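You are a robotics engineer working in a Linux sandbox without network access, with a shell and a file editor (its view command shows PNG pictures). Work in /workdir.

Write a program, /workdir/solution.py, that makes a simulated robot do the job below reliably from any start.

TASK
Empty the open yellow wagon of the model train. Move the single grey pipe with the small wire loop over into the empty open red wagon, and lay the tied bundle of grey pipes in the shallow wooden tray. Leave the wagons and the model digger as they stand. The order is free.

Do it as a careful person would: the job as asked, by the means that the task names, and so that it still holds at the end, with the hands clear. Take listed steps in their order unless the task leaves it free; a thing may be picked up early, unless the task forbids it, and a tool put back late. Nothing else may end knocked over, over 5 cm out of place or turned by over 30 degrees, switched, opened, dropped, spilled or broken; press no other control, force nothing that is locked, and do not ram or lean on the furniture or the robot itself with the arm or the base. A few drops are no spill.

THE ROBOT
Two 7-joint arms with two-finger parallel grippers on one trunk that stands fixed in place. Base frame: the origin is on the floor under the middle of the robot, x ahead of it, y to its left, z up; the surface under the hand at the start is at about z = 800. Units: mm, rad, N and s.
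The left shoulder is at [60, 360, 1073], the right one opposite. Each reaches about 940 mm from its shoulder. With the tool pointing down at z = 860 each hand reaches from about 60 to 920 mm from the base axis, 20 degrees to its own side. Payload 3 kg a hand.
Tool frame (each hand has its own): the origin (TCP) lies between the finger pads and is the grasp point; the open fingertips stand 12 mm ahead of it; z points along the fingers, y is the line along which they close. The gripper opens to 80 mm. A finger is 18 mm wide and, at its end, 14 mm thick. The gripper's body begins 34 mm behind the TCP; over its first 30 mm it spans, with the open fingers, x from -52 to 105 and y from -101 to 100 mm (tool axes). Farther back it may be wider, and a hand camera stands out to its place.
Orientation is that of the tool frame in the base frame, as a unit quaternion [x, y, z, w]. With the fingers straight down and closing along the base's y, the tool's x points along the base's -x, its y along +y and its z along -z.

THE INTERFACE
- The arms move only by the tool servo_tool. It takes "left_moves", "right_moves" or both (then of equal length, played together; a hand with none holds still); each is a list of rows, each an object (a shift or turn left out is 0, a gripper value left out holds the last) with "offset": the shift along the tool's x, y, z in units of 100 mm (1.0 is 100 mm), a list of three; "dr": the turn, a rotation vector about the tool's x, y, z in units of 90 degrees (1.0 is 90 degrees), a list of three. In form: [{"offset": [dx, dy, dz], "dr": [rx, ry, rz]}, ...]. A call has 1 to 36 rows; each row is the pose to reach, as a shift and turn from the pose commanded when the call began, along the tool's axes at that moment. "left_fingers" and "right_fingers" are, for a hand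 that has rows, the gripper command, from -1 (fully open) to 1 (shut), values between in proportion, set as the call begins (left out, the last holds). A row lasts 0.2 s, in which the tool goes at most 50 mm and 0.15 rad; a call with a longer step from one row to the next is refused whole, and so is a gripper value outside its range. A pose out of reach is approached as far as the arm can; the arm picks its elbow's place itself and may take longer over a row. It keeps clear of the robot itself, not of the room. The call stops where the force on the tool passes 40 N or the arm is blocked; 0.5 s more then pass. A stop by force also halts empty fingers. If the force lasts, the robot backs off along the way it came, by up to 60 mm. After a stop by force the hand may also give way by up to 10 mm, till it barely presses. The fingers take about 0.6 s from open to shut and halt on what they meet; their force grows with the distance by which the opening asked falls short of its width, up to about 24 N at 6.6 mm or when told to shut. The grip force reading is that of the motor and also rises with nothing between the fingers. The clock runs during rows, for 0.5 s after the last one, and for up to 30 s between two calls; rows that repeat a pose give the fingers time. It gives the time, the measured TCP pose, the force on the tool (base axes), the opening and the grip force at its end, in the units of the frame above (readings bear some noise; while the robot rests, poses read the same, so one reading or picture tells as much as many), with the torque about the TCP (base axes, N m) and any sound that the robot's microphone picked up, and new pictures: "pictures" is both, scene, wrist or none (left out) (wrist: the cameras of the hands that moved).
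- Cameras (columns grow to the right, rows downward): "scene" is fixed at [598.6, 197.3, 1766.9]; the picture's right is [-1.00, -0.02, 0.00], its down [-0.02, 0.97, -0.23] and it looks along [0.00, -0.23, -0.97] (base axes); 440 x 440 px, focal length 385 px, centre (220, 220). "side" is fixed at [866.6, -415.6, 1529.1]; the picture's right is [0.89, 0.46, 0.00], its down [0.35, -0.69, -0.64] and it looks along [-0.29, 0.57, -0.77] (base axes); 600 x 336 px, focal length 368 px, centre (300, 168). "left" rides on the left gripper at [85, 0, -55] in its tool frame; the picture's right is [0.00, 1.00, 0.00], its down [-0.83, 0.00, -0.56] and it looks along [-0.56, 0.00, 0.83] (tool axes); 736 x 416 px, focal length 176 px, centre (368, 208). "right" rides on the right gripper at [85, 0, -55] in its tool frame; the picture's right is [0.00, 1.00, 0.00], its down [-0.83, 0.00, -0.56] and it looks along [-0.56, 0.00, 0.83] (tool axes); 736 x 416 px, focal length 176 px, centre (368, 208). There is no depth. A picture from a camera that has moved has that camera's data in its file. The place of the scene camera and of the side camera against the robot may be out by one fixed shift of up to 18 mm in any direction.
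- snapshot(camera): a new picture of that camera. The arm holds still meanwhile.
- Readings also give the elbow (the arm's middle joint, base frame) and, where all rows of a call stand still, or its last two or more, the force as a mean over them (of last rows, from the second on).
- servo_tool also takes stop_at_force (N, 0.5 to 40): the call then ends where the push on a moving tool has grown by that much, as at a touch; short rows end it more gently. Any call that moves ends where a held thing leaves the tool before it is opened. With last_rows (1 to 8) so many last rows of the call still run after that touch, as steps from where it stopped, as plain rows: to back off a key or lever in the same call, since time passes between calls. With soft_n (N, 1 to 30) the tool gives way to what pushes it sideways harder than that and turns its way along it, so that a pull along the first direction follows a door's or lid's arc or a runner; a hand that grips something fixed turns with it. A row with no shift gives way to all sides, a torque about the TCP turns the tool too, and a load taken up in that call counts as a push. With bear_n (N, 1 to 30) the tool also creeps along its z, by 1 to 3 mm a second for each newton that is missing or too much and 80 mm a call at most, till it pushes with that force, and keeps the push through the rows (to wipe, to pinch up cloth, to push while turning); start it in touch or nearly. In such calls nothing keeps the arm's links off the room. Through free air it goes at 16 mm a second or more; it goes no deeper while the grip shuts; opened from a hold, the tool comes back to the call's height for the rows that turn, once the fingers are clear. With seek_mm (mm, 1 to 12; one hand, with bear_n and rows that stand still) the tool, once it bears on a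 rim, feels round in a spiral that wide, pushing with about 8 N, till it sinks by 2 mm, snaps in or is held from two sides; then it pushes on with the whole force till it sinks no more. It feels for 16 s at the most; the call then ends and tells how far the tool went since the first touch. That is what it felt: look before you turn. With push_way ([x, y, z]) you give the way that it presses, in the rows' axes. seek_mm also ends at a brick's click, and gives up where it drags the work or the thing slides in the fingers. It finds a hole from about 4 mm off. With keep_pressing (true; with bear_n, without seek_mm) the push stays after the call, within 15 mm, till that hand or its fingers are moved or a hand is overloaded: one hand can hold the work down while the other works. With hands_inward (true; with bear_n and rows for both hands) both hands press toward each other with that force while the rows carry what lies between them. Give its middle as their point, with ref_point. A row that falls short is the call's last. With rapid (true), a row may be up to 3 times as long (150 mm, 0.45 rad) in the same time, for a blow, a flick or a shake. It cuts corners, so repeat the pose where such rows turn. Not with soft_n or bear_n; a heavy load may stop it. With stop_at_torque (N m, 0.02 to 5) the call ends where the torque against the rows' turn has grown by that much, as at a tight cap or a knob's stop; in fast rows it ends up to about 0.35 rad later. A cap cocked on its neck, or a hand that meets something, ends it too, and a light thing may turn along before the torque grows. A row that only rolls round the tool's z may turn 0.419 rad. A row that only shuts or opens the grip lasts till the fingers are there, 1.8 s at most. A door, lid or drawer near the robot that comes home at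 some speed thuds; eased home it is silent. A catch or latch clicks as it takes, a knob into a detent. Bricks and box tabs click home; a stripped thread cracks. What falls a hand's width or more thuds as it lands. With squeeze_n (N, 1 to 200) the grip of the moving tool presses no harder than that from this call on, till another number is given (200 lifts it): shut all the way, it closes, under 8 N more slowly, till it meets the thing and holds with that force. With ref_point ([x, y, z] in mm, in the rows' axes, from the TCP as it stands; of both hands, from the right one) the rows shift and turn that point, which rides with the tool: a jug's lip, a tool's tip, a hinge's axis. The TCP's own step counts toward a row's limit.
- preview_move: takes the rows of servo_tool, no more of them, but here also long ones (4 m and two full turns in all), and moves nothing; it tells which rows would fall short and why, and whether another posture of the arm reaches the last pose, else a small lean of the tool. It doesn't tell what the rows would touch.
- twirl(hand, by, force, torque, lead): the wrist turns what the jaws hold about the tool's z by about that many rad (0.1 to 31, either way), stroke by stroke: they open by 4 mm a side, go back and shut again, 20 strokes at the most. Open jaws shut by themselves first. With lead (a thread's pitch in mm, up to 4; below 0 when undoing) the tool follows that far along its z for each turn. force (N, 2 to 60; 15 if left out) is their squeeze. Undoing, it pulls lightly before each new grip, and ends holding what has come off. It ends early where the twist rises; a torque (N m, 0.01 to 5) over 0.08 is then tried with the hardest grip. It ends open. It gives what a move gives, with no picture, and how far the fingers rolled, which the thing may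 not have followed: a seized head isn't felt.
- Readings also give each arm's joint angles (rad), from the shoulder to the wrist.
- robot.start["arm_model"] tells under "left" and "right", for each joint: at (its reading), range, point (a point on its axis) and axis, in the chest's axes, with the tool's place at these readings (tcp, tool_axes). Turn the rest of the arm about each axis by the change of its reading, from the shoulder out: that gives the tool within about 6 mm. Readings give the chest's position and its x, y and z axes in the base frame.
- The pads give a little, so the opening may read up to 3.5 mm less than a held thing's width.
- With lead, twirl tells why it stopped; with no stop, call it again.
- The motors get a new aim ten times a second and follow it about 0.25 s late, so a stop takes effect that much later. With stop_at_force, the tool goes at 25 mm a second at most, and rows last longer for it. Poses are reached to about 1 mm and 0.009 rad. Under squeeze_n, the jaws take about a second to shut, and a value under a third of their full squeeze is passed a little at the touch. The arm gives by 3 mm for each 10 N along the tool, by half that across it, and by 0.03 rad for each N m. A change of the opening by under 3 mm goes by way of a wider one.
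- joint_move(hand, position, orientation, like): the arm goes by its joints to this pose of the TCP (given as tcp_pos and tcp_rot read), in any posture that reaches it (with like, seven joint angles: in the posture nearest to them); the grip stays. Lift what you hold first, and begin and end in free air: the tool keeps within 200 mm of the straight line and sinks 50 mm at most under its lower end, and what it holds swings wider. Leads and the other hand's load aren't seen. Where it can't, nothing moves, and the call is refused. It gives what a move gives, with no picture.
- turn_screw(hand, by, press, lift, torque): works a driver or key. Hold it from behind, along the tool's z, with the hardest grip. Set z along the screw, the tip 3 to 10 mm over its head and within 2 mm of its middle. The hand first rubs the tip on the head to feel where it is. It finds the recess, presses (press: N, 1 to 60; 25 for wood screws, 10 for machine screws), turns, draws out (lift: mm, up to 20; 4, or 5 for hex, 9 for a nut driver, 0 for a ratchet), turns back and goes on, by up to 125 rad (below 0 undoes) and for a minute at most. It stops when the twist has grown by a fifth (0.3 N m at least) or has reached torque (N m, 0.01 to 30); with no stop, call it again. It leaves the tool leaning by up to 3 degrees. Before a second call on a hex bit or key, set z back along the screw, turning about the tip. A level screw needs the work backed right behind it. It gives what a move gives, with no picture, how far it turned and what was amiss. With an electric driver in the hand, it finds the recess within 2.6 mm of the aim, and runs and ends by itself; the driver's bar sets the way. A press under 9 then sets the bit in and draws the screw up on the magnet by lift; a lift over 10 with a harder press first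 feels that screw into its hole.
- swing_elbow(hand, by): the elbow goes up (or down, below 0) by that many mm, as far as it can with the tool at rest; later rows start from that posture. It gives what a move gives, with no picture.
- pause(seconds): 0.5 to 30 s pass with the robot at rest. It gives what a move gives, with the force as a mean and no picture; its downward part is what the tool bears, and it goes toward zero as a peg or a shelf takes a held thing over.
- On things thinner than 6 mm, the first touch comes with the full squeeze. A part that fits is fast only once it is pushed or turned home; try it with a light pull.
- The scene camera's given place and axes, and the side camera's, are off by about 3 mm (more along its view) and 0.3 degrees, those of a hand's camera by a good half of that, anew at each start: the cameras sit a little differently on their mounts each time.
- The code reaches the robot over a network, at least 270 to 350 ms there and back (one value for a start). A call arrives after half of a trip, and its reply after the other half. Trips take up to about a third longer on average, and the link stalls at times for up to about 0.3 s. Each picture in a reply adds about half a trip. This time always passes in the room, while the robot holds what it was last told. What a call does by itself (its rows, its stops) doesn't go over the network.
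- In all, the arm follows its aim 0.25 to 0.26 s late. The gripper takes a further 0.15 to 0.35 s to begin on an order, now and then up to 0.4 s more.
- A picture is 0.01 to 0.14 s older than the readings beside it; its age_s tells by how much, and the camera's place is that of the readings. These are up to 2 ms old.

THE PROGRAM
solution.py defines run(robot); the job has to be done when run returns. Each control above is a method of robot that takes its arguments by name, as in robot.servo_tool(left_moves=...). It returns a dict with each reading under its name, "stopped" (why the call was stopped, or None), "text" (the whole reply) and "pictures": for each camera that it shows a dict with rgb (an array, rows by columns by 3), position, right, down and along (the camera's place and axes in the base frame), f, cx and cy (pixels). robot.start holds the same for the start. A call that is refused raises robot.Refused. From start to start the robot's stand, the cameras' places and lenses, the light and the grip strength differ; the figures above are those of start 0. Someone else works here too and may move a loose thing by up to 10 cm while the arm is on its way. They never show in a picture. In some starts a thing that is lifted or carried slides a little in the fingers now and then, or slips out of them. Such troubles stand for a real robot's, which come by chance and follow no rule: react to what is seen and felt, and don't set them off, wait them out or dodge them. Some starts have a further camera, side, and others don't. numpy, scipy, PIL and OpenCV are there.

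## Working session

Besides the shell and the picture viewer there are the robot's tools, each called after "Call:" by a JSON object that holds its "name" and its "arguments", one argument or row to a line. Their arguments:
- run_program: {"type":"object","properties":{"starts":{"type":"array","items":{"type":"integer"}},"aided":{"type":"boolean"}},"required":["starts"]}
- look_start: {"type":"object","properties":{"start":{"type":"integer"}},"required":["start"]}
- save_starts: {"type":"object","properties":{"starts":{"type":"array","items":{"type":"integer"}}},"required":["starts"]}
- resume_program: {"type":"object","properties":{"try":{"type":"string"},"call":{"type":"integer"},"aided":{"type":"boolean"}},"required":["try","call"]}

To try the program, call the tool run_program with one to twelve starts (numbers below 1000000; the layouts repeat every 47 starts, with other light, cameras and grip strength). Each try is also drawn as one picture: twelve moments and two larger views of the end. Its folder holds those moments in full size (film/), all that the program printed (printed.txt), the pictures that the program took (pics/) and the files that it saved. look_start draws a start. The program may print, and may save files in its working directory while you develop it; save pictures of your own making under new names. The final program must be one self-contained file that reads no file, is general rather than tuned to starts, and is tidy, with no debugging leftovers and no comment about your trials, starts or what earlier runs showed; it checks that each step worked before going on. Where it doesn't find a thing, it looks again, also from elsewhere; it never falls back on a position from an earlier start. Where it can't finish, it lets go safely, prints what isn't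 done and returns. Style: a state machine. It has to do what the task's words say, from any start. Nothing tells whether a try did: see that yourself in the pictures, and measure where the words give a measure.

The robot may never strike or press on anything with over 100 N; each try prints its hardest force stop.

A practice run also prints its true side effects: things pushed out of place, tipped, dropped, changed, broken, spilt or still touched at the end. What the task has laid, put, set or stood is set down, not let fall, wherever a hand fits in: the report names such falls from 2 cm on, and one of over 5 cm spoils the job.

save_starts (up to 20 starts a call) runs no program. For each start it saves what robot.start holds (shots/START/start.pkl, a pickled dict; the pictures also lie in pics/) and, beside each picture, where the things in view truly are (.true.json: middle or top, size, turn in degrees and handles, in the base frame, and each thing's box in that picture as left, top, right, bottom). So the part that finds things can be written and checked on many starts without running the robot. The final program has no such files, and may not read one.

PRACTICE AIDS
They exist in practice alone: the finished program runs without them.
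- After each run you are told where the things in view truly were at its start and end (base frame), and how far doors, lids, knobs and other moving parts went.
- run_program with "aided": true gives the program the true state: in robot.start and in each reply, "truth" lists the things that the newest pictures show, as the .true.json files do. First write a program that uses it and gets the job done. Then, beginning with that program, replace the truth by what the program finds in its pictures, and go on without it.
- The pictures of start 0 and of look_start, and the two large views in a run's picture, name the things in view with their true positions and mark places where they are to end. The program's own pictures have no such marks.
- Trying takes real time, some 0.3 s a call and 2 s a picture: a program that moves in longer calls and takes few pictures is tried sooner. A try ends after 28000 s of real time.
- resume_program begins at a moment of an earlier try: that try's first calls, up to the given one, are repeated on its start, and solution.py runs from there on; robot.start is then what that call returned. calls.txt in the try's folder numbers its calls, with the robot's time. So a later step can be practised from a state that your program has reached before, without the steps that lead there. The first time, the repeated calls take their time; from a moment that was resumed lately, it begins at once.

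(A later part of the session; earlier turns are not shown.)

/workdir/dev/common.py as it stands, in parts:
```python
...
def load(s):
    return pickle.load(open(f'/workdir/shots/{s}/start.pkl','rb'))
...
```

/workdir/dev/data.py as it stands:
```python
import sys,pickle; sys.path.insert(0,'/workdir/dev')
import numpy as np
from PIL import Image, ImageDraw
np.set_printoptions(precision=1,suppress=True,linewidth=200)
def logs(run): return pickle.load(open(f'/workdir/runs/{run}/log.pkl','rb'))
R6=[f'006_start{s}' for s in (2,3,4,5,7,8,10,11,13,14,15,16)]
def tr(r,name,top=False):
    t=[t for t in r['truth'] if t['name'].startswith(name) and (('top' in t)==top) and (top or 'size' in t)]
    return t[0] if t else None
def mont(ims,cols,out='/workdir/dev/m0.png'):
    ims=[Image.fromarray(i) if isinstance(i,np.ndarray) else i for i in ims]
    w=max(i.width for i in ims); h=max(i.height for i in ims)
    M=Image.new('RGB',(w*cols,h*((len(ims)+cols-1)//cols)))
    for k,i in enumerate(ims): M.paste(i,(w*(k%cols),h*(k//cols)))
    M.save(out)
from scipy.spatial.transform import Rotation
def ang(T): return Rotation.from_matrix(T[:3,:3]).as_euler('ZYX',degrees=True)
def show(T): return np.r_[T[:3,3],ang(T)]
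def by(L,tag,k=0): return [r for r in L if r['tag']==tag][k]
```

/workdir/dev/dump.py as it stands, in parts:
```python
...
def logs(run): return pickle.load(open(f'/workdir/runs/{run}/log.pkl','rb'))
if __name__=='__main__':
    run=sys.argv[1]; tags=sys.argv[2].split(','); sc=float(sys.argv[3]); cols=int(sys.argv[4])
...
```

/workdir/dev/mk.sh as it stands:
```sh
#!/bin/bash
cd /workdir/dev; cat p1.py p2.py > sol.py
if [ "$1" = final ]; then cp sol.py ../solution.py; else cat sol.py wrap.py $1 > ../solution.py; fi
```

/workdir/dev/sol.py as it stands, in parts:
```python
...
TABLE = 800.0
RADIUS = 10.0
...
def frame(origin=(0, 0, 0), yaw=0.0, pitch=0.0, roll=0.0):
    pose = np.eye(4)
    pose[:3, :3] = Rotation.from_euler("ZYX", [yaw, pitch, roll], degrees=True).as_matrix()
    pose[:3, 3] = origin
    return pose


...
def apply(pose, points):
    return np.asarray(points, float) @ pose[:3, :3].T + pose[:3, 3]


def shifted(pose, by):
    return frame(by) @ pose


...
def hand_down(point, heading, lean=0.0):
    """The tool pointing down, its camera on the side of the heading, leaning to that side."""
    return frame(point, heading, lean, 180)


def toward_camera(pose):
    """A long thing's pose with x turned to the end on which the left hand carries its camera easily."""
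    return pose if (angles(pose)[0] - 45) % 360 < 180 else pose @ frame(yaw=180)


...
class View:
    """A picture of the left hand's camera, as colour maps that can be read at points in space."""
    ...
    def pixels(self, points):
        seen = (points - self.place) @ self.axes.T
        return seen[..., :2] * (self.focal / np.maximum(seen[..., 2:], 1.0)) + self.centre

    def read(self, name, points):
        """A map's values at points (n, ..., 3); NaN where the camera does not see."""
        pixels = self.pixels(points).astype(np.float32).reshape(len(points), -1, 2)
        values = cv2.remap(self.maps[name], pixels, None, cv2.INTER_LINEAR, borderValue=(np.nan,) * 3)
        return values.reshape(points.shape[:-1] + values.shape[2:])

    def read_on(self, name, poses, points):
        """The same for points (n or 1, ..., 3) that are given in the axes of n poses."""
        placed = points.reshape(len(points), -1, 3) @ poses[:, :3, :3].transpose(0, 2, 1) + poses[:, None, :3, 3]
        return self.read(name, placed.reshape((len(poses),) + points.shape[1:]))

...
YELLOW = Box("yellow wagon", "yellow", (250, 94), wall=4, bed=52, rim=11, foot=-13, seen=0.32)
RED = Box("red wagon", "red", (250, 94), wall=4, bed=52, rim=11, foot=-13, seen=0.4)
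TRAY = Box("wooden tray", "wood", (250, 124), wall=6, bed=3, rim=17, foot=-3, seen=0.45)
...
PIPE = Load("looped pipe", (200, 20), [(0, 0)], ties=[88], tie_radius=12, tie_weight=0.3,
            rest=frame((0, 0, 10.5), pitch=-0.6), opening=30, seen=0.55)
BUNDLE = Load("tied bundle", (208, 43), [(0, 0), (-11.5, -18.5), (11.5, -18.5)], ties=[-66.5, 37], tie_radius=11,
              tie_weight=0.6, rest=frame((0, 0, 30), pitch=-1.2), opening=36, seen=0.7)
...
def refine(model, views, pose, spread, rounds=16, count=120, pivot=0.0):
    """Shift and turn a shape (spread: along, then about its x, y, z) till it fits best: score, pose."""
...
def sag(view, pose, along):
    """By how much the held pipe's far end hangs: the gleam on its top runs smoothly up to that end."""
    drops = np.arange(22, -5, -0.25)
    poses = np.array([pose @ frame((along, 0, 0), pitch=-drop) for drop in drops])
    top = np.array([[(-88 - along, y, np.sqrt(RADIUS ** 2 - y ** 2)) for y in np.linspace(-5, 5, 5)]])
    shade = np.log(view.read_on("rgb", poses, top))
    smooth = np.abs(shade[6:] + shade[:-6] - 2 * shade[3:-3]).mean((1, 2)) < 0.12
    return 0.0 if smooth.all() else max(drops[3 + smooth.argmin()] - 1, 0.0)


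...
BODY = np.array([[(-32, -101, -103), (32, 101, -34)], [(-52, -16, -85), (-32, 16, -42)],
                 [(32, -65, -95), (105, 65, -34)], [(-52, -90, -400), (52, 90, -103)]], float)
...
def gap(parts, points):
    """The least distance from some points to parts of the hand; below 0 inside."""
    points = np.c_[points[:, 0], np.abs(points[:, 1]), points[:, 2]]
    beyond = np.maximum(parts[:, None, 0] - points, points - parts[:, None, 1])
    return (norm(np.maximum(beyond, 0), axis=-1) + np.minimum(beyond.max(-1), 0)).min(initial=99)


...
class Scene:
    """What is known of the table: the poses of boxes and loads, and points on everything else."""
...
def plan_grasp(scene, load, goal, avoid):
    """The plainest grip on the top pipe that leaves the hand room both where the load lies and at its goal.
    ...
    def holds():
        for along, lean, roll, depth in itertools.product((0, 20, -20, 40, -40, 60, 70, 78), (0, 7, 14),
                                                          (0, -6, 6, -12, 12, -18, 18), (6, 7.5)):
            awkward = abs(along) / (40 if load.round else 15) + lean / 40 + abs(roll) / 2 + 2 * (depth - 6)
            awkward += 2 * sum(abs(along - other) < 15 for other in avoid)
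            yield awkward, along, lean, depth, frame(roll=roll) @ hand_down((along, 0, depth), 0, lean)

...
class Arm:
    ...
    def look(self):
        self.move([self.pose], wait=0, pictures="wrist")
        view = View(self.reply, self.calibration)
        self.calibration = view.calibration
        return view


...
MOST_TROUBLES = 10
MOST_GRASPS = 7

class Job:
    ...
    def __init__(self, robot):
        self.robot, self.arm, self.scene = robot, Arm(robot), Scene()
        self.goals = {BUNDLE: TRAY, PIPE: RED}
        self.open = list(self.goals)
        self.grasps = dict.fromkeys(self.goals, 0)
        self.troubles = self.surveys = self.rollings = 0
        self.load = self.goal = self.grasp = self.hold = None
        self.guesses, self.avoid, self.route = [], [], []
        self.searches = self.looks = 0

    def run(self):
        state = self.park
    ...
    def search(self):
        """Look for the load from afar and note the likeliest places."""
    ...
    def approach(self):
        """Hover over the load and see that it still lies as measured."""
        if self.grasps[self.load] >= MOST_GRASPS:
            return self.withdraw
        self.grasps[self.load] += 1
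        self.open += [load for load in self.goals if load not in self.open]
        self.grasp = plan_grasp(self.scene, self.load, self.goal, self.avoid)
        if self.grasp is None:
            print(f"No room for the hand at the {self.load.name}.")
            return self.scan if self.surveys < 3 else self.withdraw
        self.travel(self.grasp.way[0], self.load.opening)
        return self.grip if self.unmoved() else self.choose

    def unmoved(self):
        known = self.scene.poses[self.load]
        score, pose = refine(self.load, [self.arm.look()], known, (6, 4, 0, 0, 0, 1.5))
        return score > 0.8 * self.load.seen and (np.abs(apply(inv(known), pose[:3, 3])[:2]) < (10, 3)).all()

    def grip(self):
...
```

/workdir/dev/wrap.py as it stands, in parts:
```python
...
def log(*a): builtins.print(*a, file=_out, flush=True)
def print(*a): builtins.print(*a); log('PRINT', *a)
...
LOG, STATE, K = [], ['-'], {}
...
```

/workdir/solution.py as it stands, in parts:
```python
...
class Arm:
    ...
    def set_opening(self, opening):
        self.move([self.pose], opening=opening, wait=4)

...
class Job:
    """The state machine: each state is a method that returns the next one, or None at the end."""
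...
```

View /workdir/dev/m0.png

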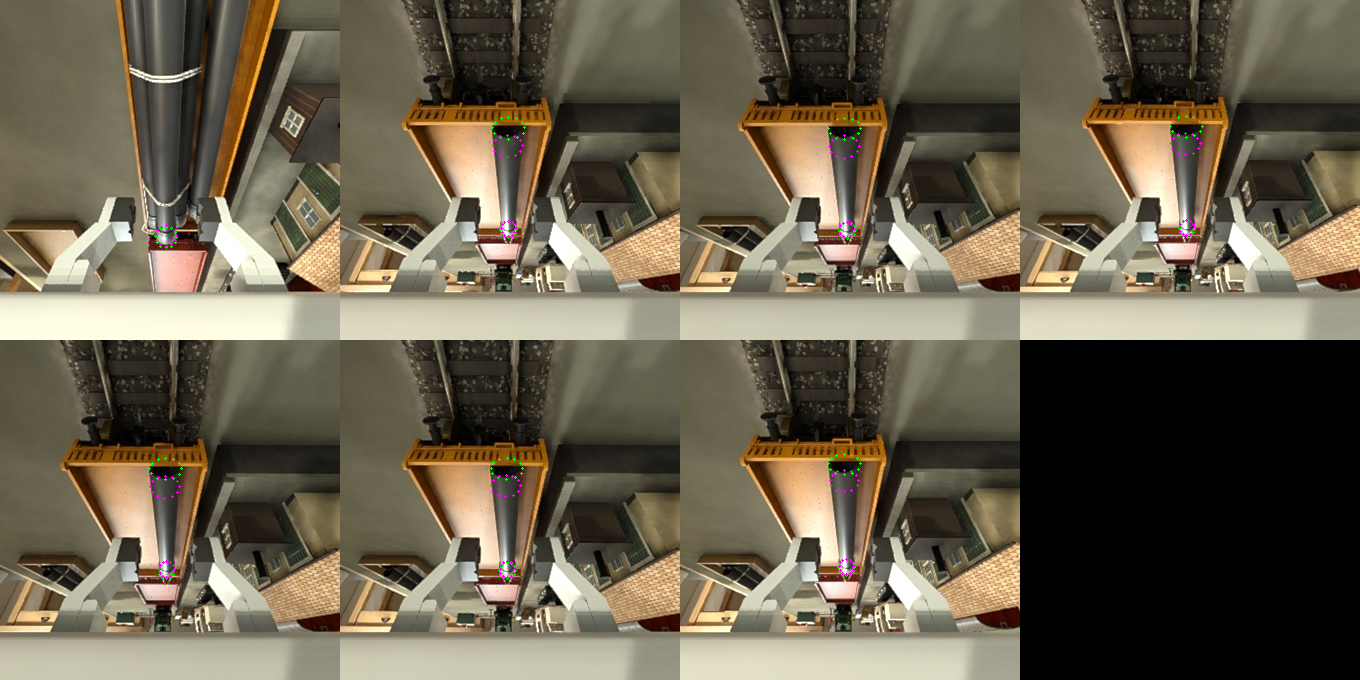

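```bash
cd /workdir/dev; cat > t16.py <<'E'
from data import *
from sol import *
import re
ims=[]
for run in sys.argv[1:]:
    L=logs(run); cal=View(L[0]).calibration
    T=open(f'/workdir/runs/{run}/out.txt').read().split('\n'); K={}
    for k,l in enumerate(T):
        if l.startswith('APPROACH'):
            g=[x for x in T[k:k+30] if 'GRASP' in x][0]; h=np.array(re.search(r'GRASP \[([^\]]*)\]',g).group(1).split(),float); cur=(l,h)
        m=re.match(r'\s+(\d+) look',l)
        if m and 'cur' in globals(): K[int(m.group(1))]=cur
    for r in L:
        if r['tag']=='carry' and 'looped' in K[r['n']][0]:
            h=K[r['n']][1]; hold=frame(h[:3],*h[3:]); along=h[0]
            v=View(r,cal); held=v.tool@inv(hold)
            drops = np.arange(22, -5, -0.25)
            poses = np.array([held @ frame((along, 0, 0), pitch=-drop) for drop in drops])
            top = np.array([[(-88 - along, y, np.sqrt(RADIUS ** 2 - y ** 2)) for y in np.linspace(-5, 5, 5)]])
            shade = np.log(v.read_on("rgb", poses, top))
            b=np.abs(shade[6:] + shade[:-6] - 2 * shade[3:-3]).mean((1, 2))
            print(run,r['n'],sag(v,held,along),' '.join('%2d'%(100*x) if x==x else 'nn' for x in b.reshape(-1,2).max(1)))
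            im=cv2.resize(r['pictures']['left']['rgb'],None,fx=3,fy=3,interpolation=cv2.INTER_CUBIC)
            for P in poses[::8]:
                for q in v.pixels(apply(P,top[0]))[[0,4]]: cv2.circle(im,tuple((q*3+1).round().astype(int)),1,(0,255,0),-1)
            ims.append(im[3*190:3*340,3*310:3*426])
mont(ims[:8],4)
E
python t16.py 015_start11 015_start7 015_start14 015_start3 015_start4
```

```text
015_start11 98 1.0  5  9  6  9 10  4  4  1  1  1  1  1  1  0  1  0  0  1  1  1  1  1  1  1  0  1  0  0  1  1  1  1  1  1  1  1  1  3 24 21 41 104 131 141 136 64 73 63 85 62 69
015_start11 100 1.0  7  8  6 10 10  6  5  2  1  0  1  1  1  1  0  1  0  0  0  0  1  0  0  0  0  0  1  1  2  1  1  2  2  1  1  1  1  1 21 26 54 66 124 122 186 73 74 18 28 21 16
015_start11 102 1.0  5 11  7  9  9  3  1  1  0  0  1  1  0  0  1  0  0  0  0  1  0  1  1  1  1  1  1  1  1  0  1  1  1  1  0  1  0  3 25 21 46 89 127 152 165 62 51 28 29 18 19
015_start11 104 18.75  7  4  9 12 10 12  7  4  4  1  1  3  4  1  2  2  1  2  2  2  3  3  3  3  3  1  1  1  2  1  1  1  0  1  1  1  1  3 17 23 54 76 87 50 45 24 24 34 37 20 19
015_start11 106 18.75  8  6 10 13 11  6  5  2  4  4  3  2  4  3  2  2  3  2  2  3  6  5  2  2  3  3  4  4  7  7  3  2  3  3  2  3  4  5 26 17 57 72 80 51 39 20 21 29 24 17 11
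015_start11 108 19.75  7 13 10 13 10  4  2  3  1  1  2  4  2  1  1  2  2  2  2  1  1  1  2  1  3  5  6  7  8  7 10 10  5  3  2  2  2  4 28 24 62 76 72 53 33 21 18 26 19 21  9
015_start11 110 19.75  7 12 12 12  8  6  3  2  2  2  2  3  2  2  1  1  2  1  1  2  3  2  2  2  3  5  9  9  6  7 10 11  5  3  4  2  1  5 28 19 62 73 75 52 36 21 18 23 19 21  8
015_start7 110 0.75  2  2  1  1  1  0  1  0  1  1  1  2  1  0  1  1  1  0  0  0  1  1  1  1  0  0  0  0  0  0  0  0  0  1  0  0  1  3 10 23 20 69 88 74 75 97 53 31 33 43 50
015_start7 112 0.5  2  3  2  1  1  0  0  1  1  1  1  1  1  1  1  1  0  1  1  1  0  0  1  0  0  0  0  0  1  1  0  0  1  1  1  2  1  2  7 23 26 46 66 68 72 34 16  3  6  8  7
015_start7 114 2.5  3  4  4  2  2  0  0  1  0  1  1  1  1  0  0  0  0  1  1  0  1  0  0  0  0  0  0  0  0  0  1  1  2  6 10 21 22 77 45 80 36 66 55 56 64 90 84 50 27  8  0
015_start7 116 2.75  3  3  3  3  2  1  0  0  0  0  1  1  1  0  0  1  1  0  0  0  0  0  0  0  0  0  0  0  0  0  0  0  1  8 11 24 29 56 47 64 15 13  6 12 13  7 14 13  8  4  2
015_start7 118 3.5  3  5  3  3  2  0  0  0  0  0  0  0  0  0  1  1  0  1  1  1  0  0  0  0  1  1  1  1  1  1  0  0  2 12 10 28 54 87 61 78 34 47 57 35 48 28 19  5  7  2  0
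015_start7 120 2.75  2  3  3  2  1  0  0  0  0  0  0  0  0  0  0  1  0  0  0  0  0  0  0  0  0  1  2  1  3  2  0  1  2  9 10 24 42 67 61 67 21 32 14 34 37 28 87 73 46 45 12
015_start7 122 2.75  1  3  1  1  1  0  0  0  0  0  0  0  0  0  0  0  0  0  0  1  0  0  0  0  0  1  2  2  2  2  2  2  2 11  9 27 63 98 58 108 73 34 38 39 23 22 56 56 51 102 132
015_start14 85 2.25  0  0  1  0  0  0  0  0  0  0  0  0  0  0  0  0  0  0  0  1  1  1  1  1  1  0  0  1  0  0  0  0  1  1  2  7 14 28 43 75 112 62 176 105 39 36 29 11 11 10 13
015_start14 87 2.25  1  1  2  1  2  2  1  0  0  1  0  0  0  1  1  1  0  0  0  1  0  0  1  1  0  0  0  1  1  2  2  2  1  1  1 10 13 36 35 74 64 64 59 17 29 25 16 24 17 11 13
015_start14 89 2.25  1  1  2  2  1  1  1  0  1  1  0  0  1  1  1  1  1  1  0  0  0  0  1  1  0  0  0  1  1  1  2  0  0  1  1  6 14 25 42 64 77 42 63 37 24 34 13 28 23  9 14
015_start14 91 2.25  1  1  2  1  1  1  1  1  1  0  0  0  1  1  1  1  1  0  0  0  1  1  0  0  0  0  0  1  1  1  1  1  0  1  2  9 12 34 37 73 72 64 59 12 21 18 20 24 12 12 14
015_start14 93 2.25  0  1  1  1  0  0  0  0  0  0  0  0  0  0  1  1  0  1  0  1  1  0  1  0  0  0  0  0  1  0  1  2  1  2  2  8 13 30 41 78 101 51 99 77 41 39 26 15  9 12 13
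015_start14 95 2.25  0  0  1  0  0  0  0  0  1  1  1  0  0  1  0  0  0  0  1  1  0  0  0  0  1  0  0  1  1  1  2  2  1  2  3 11 14 31 29 68 66 36 46 73 45 35 22 15  6 11 10
015_start14 97 2.25  0  0  1  1  0  0  0  0  0  0  0  0  0  1  0  0  0  0  1  1  0  0  0  0  0  0  1  0  0  1  2  3  3  2  4 10 14 23 33 81 92 103 118 34 26 26 19 18  6 10 10
015_start3 73 0.0  0  0  0  0  0  0  0  0  0  0  0  1  0  0  0  0  0  0  0  0  0  0  0  0  0  0  0  0  0  0  0  0  0  0  0  0  0  1  5  7 21 27 79 106 74 107 59 37 48 50 27
015_start3 75 0.5  1  1  0  0  0  0  0  0  0  1  1  1  0  0  0  0  0  0  0  0  0  1  0  0  0  0  0  0  0  0  0  0  0  0  0  0  0  1  6 12 29 26 80 87 60 95 68 33 40 32 20
015_start3 77 0.5  1  1  1  1  1  0  0  0  0  0  0  1  1  0  0  0  0  0  0  0  0  0  0  0  0  0  0  0  1  1  0  1  0  0  1  1  1  1  5 13 24 34 83 110 113 156 46 50 22 12 14
015_start3 79 0.75  2  2  2  2  0  0  1  0  0  1  1  1  0  0  0  0  0  0  0  0  0  0  0  0  0  0  0  0  0  0  0  1  1  0  0  1  0  1  8 12 32 22 96 94 136 137 45 49 20  9 12
015_start3 81 0.25  1  1  1  1  0  0  0  0  0  0  0  0  0  0  0  0  0  0  0  0  0  0  0  0  0  0  0  0  0  0  0  0  1  1  0  1  2  1  6 10 30 28 82 82 76 75 16 32 39 35 54
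015_start3 83 0.0  1  1  0  0  0  0  0  0  0  0  0  0  0  0  0  0  0  0  0  0  0  0  0  0  0  0  0  0  0  0  0  1  1  2  1  1  3  3  5 11 18 30 77 101 77 119 74 18 45 36 34
015_start3 85 0.0  0  0  0  0  0  0  0  0  0  0  0  0  0  0  0  0  0  0  0  0  0  0  0  0  0  0  0  0  0  0  1  1  1  1  2  1  3  3  4 11 17 33 70 105 69 121 67 23 33 32 24
015_start4 77 0.0  1  2  2  1  0  0  0  0  0  1  1  1  1  0  0  0  0  0  1  0  0  0  0  0  0  0  0  0  0  0  0  0  0  0  0  0  0  1  1  4 15 11 29 84 99 70 100 72 35 39 27
015_start4 79 0.0  2  4  5  2  2  1  1  1  1  0  1  1  0  0  0  0  0  0  1  0  0  0  0  0  0  0  0  0  0  0  0  1  0  0  0  0  0  0  1  1 13 17 31 59 99 81 155 64 62 34 14
015_start4 81 0.0  2  3  3  2  1  1  1  0  0  1  1  1  1  0  0  0  0  0  0  0  0  0  0  0  0  0  0  0  0  0  0  0  0  1  1  1  0  1  1  1 14 13 29 72 104 76 145 83 65 44 14
015_start4 83 0.0  2  2  3  2  1  0  1  0  0  0  1  1  1  0  0  0  0  0  0  0  0  0  0  0  0  0  0  0  0  0  0  0  0  0  0  0  0  0  0  3 16 12 32 85 107 104 156 61 64 39 18
015_start4 85 0.0  1  2  2  2  1  0  0  0  0  0  0  0  0  0  0  0  0  1  1  0  0  0  0  0  0  0  0  0  0  0  0  1  2  1  2  1  0  0  1  4 15 16 32 82 72 59 45 64 74 55 49
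015_start4 87 0.0  1  4  4  1  2  1  2  1  1  0  0  0  0  0  0  0  0  0  1  1  0  0  0  0  0  0  0  0  0  0  0  1  2  2  3  3  1  1  1  4 15 10 23 83 91 93 120 44 44 30 48
015_start4 89 0.0  2  4  4  1  1  0  2  2  1  0  0  0  0  0  0  0  0  0  0  0  0  0  0  0  0  0  0  0  0  0  0  0  1  2  2  2  2  2  2  1 12 14 21 57 82 52 87 64 68 30 57
```

View /workdir/dev/m0.png

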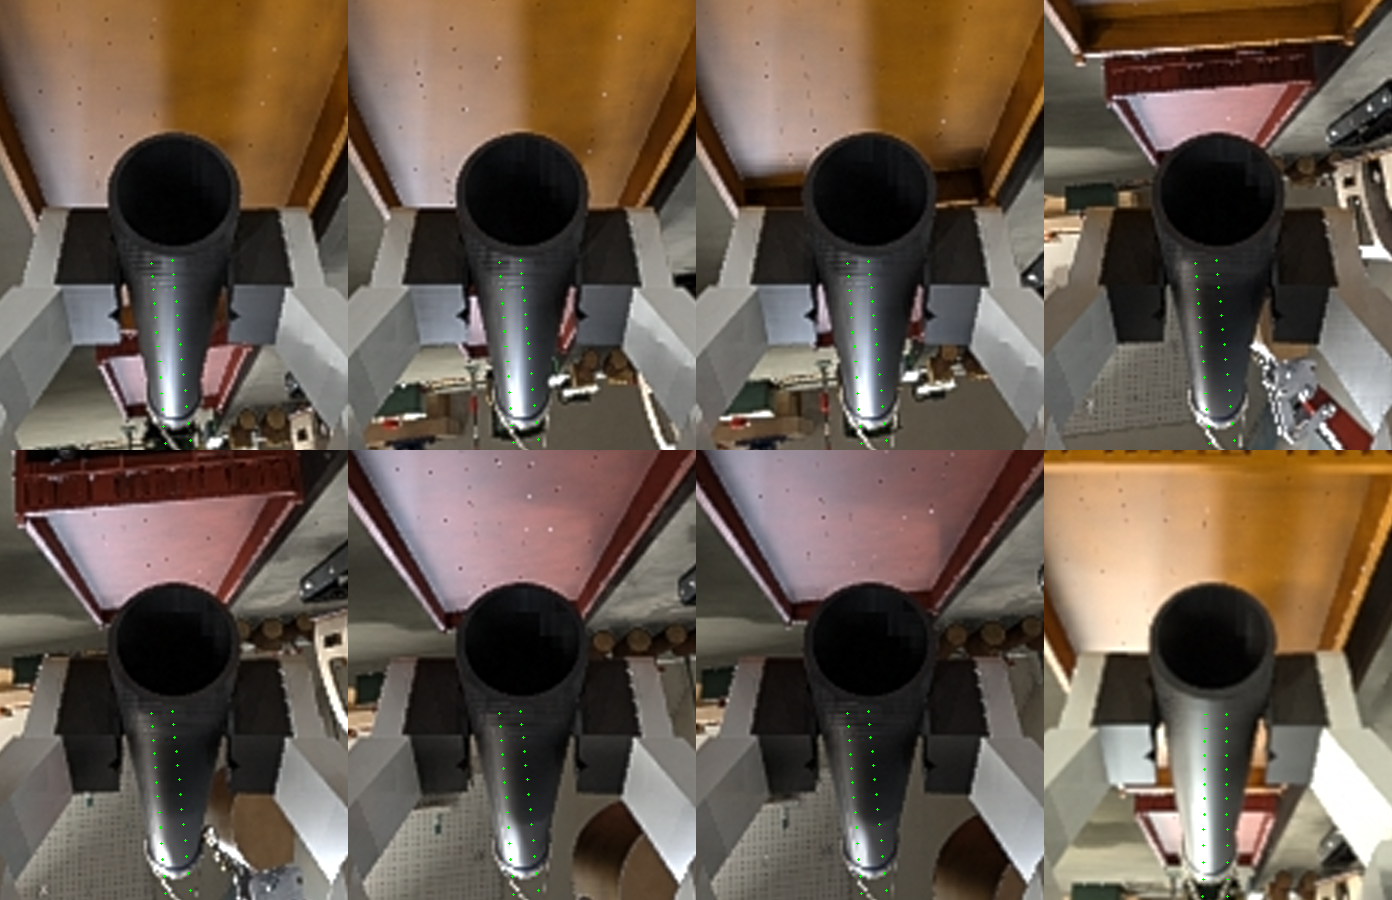

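```bash
cd /workdir/dev; cat > t17.py <<'E'
from data import *
from sol import *
import re,time
def scene_of(run,upto='APPROACH looped'):
    T=open(f'/workdir/runs/{run}/out.txt').read().split('\n'); sc=Scene()
    for l in T:
        if l.startswith(upto): break
        if 'KNOWN' in l: kn=l
    for k,m in dict(yel=YELLOW,red=RED,woo=TRAY,tie=BUNDLE,loo=PIPE).items():
        a=re.search(k+r'\[([^\]]*)\]',kn)
        if not a: continue
        a=np.array(a.group(1).split(),float)
        sc.poses[m]=frame((a[0],a[1],TABLE+m.bed),a[2]) if len(a)==3 else frame(a[:3],*a[3:])
    sc.cloud=np.load(f'/workdir/runs/{run}/cloud.npy')
    return sc
if __name__=='__main__':
  ims=[]
  for run in sys.argv[1:]:
    sc=scene_of(run); c=sc.cloud; R=sc.poses[RED][:3,3]
    bed=toward_camera(sc.poses[RED]); rest=frame((0,0,10.5)); out=''
    for aside in (0,8):
        tool=bed@frame((11,aside,0))@rest@hand_down((78,0,6),0,14)
        for rise in (0,30):
            t=shifted(tool,(0,0,rise)); p=apply(inv(t),c); g=[gap(BODY,q[None]) for q in p]; k=np.argmin(g)
            out+=' %.1f %s'%(g[k],c[k]-R+[744,-76,852])
    print(run,out)
    im=np.zeros((500,450,3),np.uint8)
    for p in (c-R+[744,-76,852])[np.argsort(-c[:,2])]:
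        col=cv2.applyColorMap(np.uint8([[np.clip((p[2]-860)/240*255,0,255)]]),cv2.COLORMAP_JET)[0,0][::-1].tolist()
        cv2.circle(im,(int(250-p[1]*1),int(1050-p[0])),2,col,-1)
    cv2.putText(im,run,(5,490),0,.5,(255,255,255)); ims.append(im[:,:])
  mont(ims,3)
E
python t17.py 015_start{11,7,14,3,4,5,10,16} 014_start0
```

```text
015_start11  9.7 [753.6 -30.3 950. ] 3.5 [753.6 -30.3 950. ] 9.7 [753.6 -30.3 950. ] 3.7 [753.6 -30.3 950. ]
015_start7  12.9 [764.9 -32.8 950. ] 5.8 [760.9 -32.8 954. ] 14.8 [756.9 -32.8 958. ] 8.2 [756.9 -32.8 958. ]
015_start14  14.5 [770.6 -31.1 946. ] 10.6 [766.6 -35.1 950. ] 19.8 [770.6 -31.1 988. ] 16.9 [766.6 -35.1 950. ]
015_start3  15.2 [762. -34. 958.] 8.1 [762. -34. 958.] 18.0 [762. -34. 958.] 12.2 [758. -38. 950.]
015_start4  16.8 [760.2 -38.6 946. ] 9.5 [752.2 -34.6 962. ] 16.8 [752.2 -34.6 962. ] 9.5 [752.2 -34.6 962. ]
015_start5  12.5 [760.1 -33.9 946. ] 7.1 [760.1 -33.9 950. ] 15.2 [760.1 -33.9 946. ] 11.2 [760.1 -33.9 950. ]
015_start10  15.1 [762.  -33.4 958. ] 8.0 [762.  -33.4 958. ] 18.0 [758.  -37.4 950. ] 12.3 [758.  -37.4 950. ]
015_start16  16.2 [758.  -36.9 950. ] 9.8 [758.  -36.9 950. ] 17.3 [758.  -36.9 950. ] 11.6 [758.  -36.9 950. ]
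014_start0  13.9 [763.5 -36.1 942. ] 9.7 [763.5 -36.1 950. ] 16.2 [759.5 -36.1 946. ] 12.9 [759.5 -36.1 960. ]
```

View /workdir/dev/m0.png

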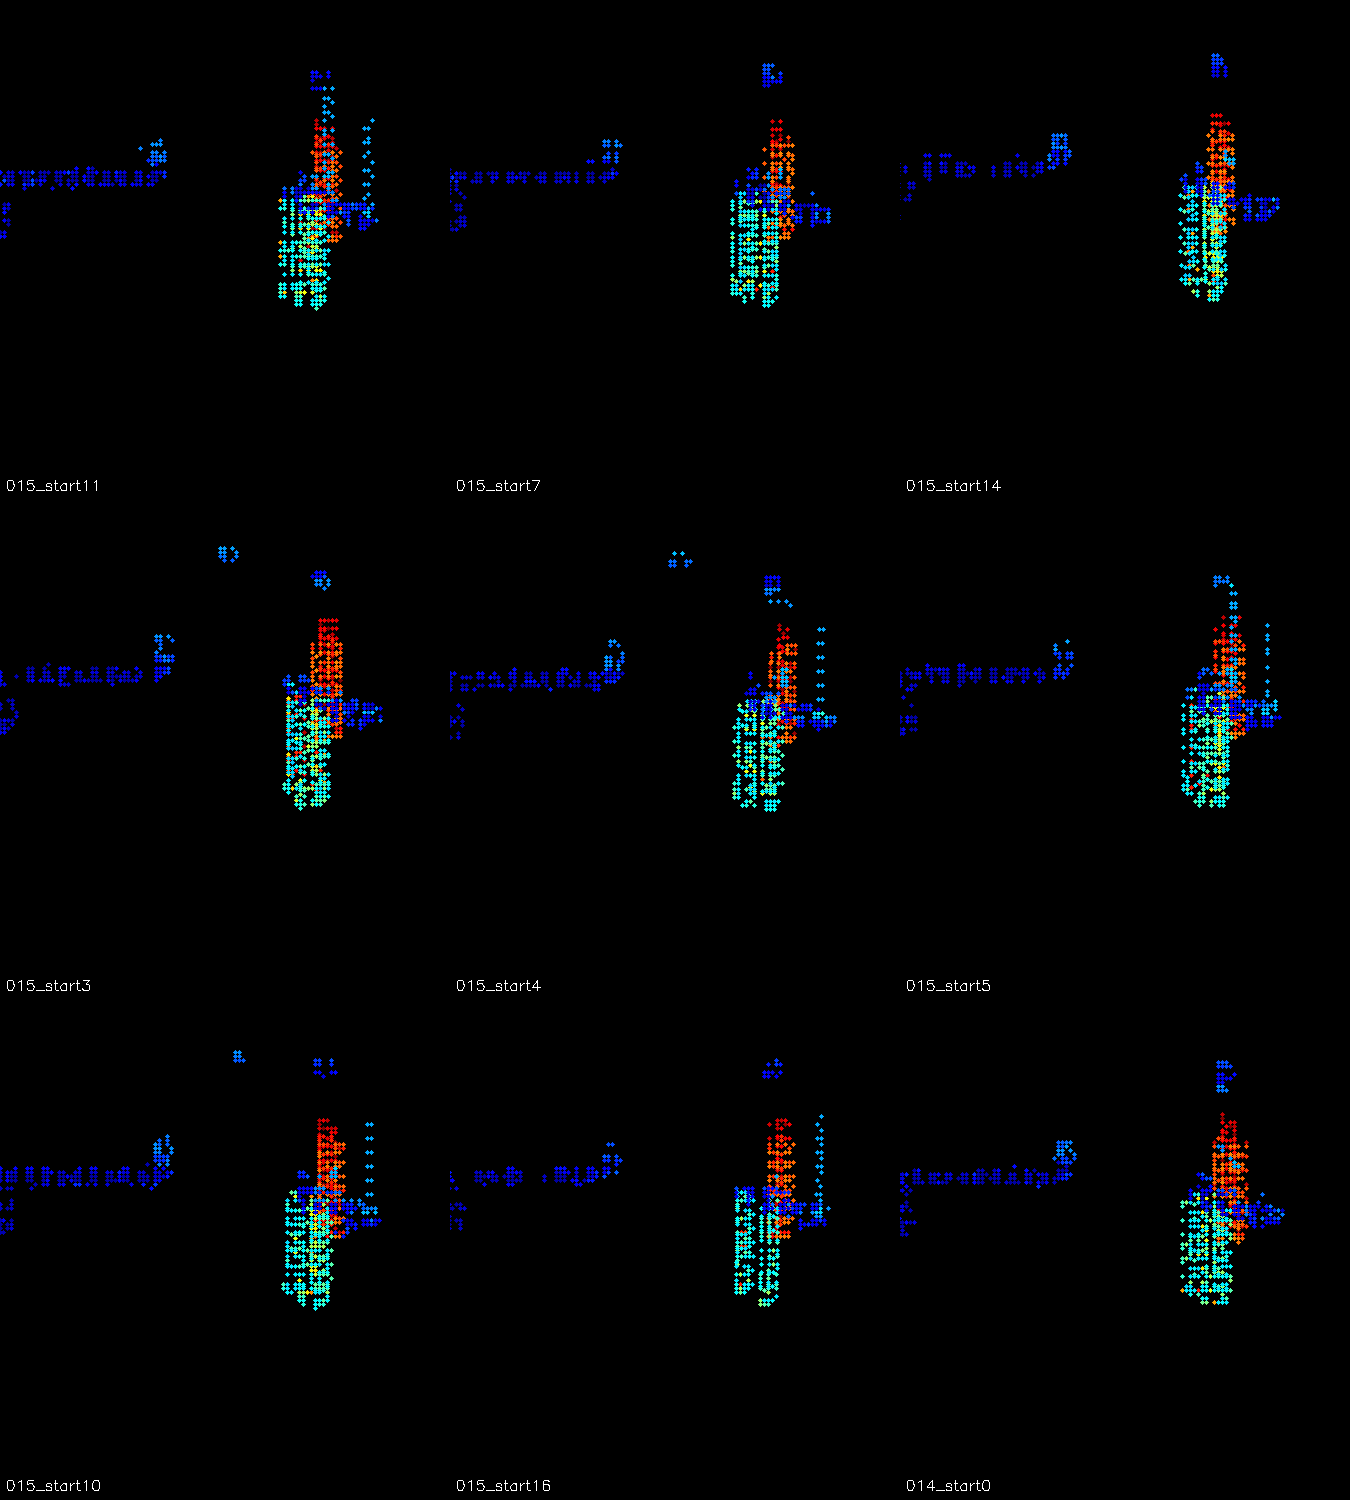

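```bash
cd /workdir/dev; python - <<'E'
import re
a=open('p1.py').read(); b=open('p2.py').read()
def rep(s,o,n):
    assert s.count(o)==1,(s.count(o),o); return s.replace(o,n)
a=rep(a,"drops = np.arange(22, -5, -0.25)","drops = np.arange(16, -5, -0.25)")
a=rep(a,"""mean((1, 2)) < 0.12
    return 0.0 if smooth.all() else max(drops[3 + smooth.argmin()] - 1, 0.0)""","""mean((1, 2)) < 0.3
    return 0.0 if smooth.all() else max(drops[3 + smooth.argmin()], 0.0)""")
b=rep(b,"(0, 20, -20, 40, -40, 60, 70, 78)","(0, 20, -20, 40, -40, 60, 70, 78, 84)")
b=rep(b,"awkward = abs(along) / (40 if load.round else 15) + lean / 40 + abs(roll) / 2 + 2 * (depth - 6)",
 "awkward = abs(along) / (40 if load.round else 15) + 2 * (along > 80)\n            awkward += lean / 40 + abs(roll) / 2 + 2 * (depth - 6)")
b=rep(b,"""        self.load = self.goal = self.grasp = self.hold = None
""","""        self.load = self.goal = self.grasp = self.hold = self.doubted = None
""")
b=rep(b,"self.searches = self.looks = 0\n\n    def run","self.searches = self.looks = self.roll = 0\n\n    def run")
b=rep(b,"""        return self.grip if self.unmoved() else self.choose

    def unmoved(self):
        known = self.scene.poses[self.load]
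        score, pose = refine(self.load, [self.arm.look()], known, (6, 4, 0, 0, 0, 1.5))
        return score > 0.8 * self.load.seen and (np.abs(apply(inv(known), pose[:3, 3])[:2]) < (10, 3)).all()
""","""        known, doubted = self.scene.poses[self.load], self.doubted
        measured_twice = doubted is not None and norm(known[:3, 3] - doubted[:3, 3]) < 4
        self.doubted = None if measured_twice or self.unmoved() else known
        return self.grip if self.doubted is None else self.choose

    def unmoved(self):
        known = self.scene.poses[self.load]
        score, pose = refine(self.load, [self.arm.look()], known, (6, 4, 0, 0, 0, 1.5))
        return score > 0.7 * self.load.seen and (np.abs(apply(inv(known), pose[:3, 3])[:2]) < (20, 3)).all()
""")
b=rep(b,"MOST_GRASPS = 7","MOST_GRASPS = 10")
open('p1.py','w').write(a); open('p2.py','w').write(b)
E
./mk.sh; python t16.py 015_start11 015_start7 015_start14 015_start3 015_start4 | cut -d' ' -f1-3 | awk '{a[$1]=a[$1]" "$3} END{for(k in a) print k,a[k]}'
cat > t18.py <<'E'
from data import *
from sol import *
for run in R6+['010_start8']:
    L=logs(run); cal=View(logs('006_start'+run[9:])[0]).calibration; o=run
    for r in L:
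        if r['tag'] in('Plift','Pcarry','Pover') and r['left_opening']>10:
            v=View(r,cal); t=tr(r,'pipe with')
            init=frame(v.tool[:3,3]+[0,-72,-5.5],90)
            o+=f" | {t['tilt']} {sag(v,init,72)}"
    print(o)
E
python t18.py; cat > t19.py <<'E'
from t17 import *
for run in sys.argv[1:]:
    sc=scene_of(run); t=time.time(); g=plan_grasp(sc,PIPE,RED,[]); print(run,show(g.hold),g.spot[:2,3],time.time()-t)
E
python t19.py 015_start{11,7,14,3,4,5,10,16} 014_start0
```

```text
015_start14  2.25 2.5 2.25 2.5 2.5 2.5 2.25
015_start3  0.25 0.25 0.75 1.0 1.0 0.75 0.75
015_start4  0.0 0.0 0.0 0.25 0.25 0.0 0.0
015_start11  1.25 1.25 1.25 1.25 1.25 1.25 1.25
015_start7  0.75 0.5 2.75 2.75 3.0 3.0 3.0
006_start2 | 2 0.25 | 2 0.0 | 2 0.5
006_start3 | 0 0.0 | 0 0.0 | 0 0.25
006_start4 | 1 0.0 | 1 0.0 | 5 4.25
006_start5 | 5 7.5 | 5 7.5 | 4 7.25
006_start7
006_start8
006_start10 | 0 0.5
006_start11 | 2 0.0 | 10 0.25 | 14 1.0
006_start13 | 0 0.0 | 0 0.0 | 0 0.0
006_start14
006_start15 | 2 0.5 | 2 0.75 | 1 0.75
006_start16
010_start8 | 72 1.5 | 72 1.0
015_start11 [ 84.   0.   6.   0.  14. 180.] [11.  8.] 15.775704622268677
015_start7 [ 84.   0.   6.   0.  14. 180.] [11.  8.] 8.496219396591187
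015_start14 [ 78.   0.   6.   0.  14. 180.] [6. 8.] 2.356898307800293
015_start3 [ 78.   0.   6.   0.  14. 180.] [11.  8.] 3.289719820022583
015_start4 [ 78.   0.   6.   0.  14. 180.] [11.  0.] 5.8652708530426025
015_start5 [ 78.   0.   6.   0.  14. 180.] [11.  8.] 5.034465789794922
015_start10 [ 78.   0.   6.   0.  14. 180.] [11.  8.] 2.064136505126953
015_start16 [ 78.   0.   6.   0.  14. 180.] [11.  8.] 3.0515589714050293
014_start0 [ 78.   0.   6.   0.  14. 180.] [11.  8.] 3.086881160736084
```

```bash
cd /workdir/dev; cat > inj.py <<'E'
import os, zlib
def prelude(job):
    """Dev only: open the fingers once in mid-carry, to practise the recovery."""
    log('CWD', os.getcwd())
    seed = zlib.crc32(job.robot.start['pictures']['left']['rgb'].tobytes())
    rng = np.random.default_rng(seed)
    todo = {PIPE: int(rng.integers(1, 8))}
    if WHICH == 'both': todo[BUNDLE] = int(rng.integers(1, 9))
    if WHICH == 'bundle': todo = {BUNDLE: int(rng.integers(1, 9))}
    log('INJECT', {k.name: v for k, v in todo.items()})
    carry = Job.carry
    def dropping(self):
        if self.load in todo:
            todo[self.load] -= 1
            if todo[self.load] < 0:
                del todo[self.load]; log('   DROP'); self.arm.set_opening(34); self.arm.set_opening(0)
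        return carry(self)
    Job.carry = dropping
    lower = Job.lower
    def lowering(self):
        if self.load in todo:
            del todo[self.load]; log('   DROP'); self.arm.set_opening(34); self.arm.set_opening(0)
        return lower(self)
    Job.lower = lowering
WHICH = 'pipe'
E
./mk.sh inj.py; python -c "import ast;ast.parse(open('/workdir/solution.py').read())"
```

```text
(no output)
```

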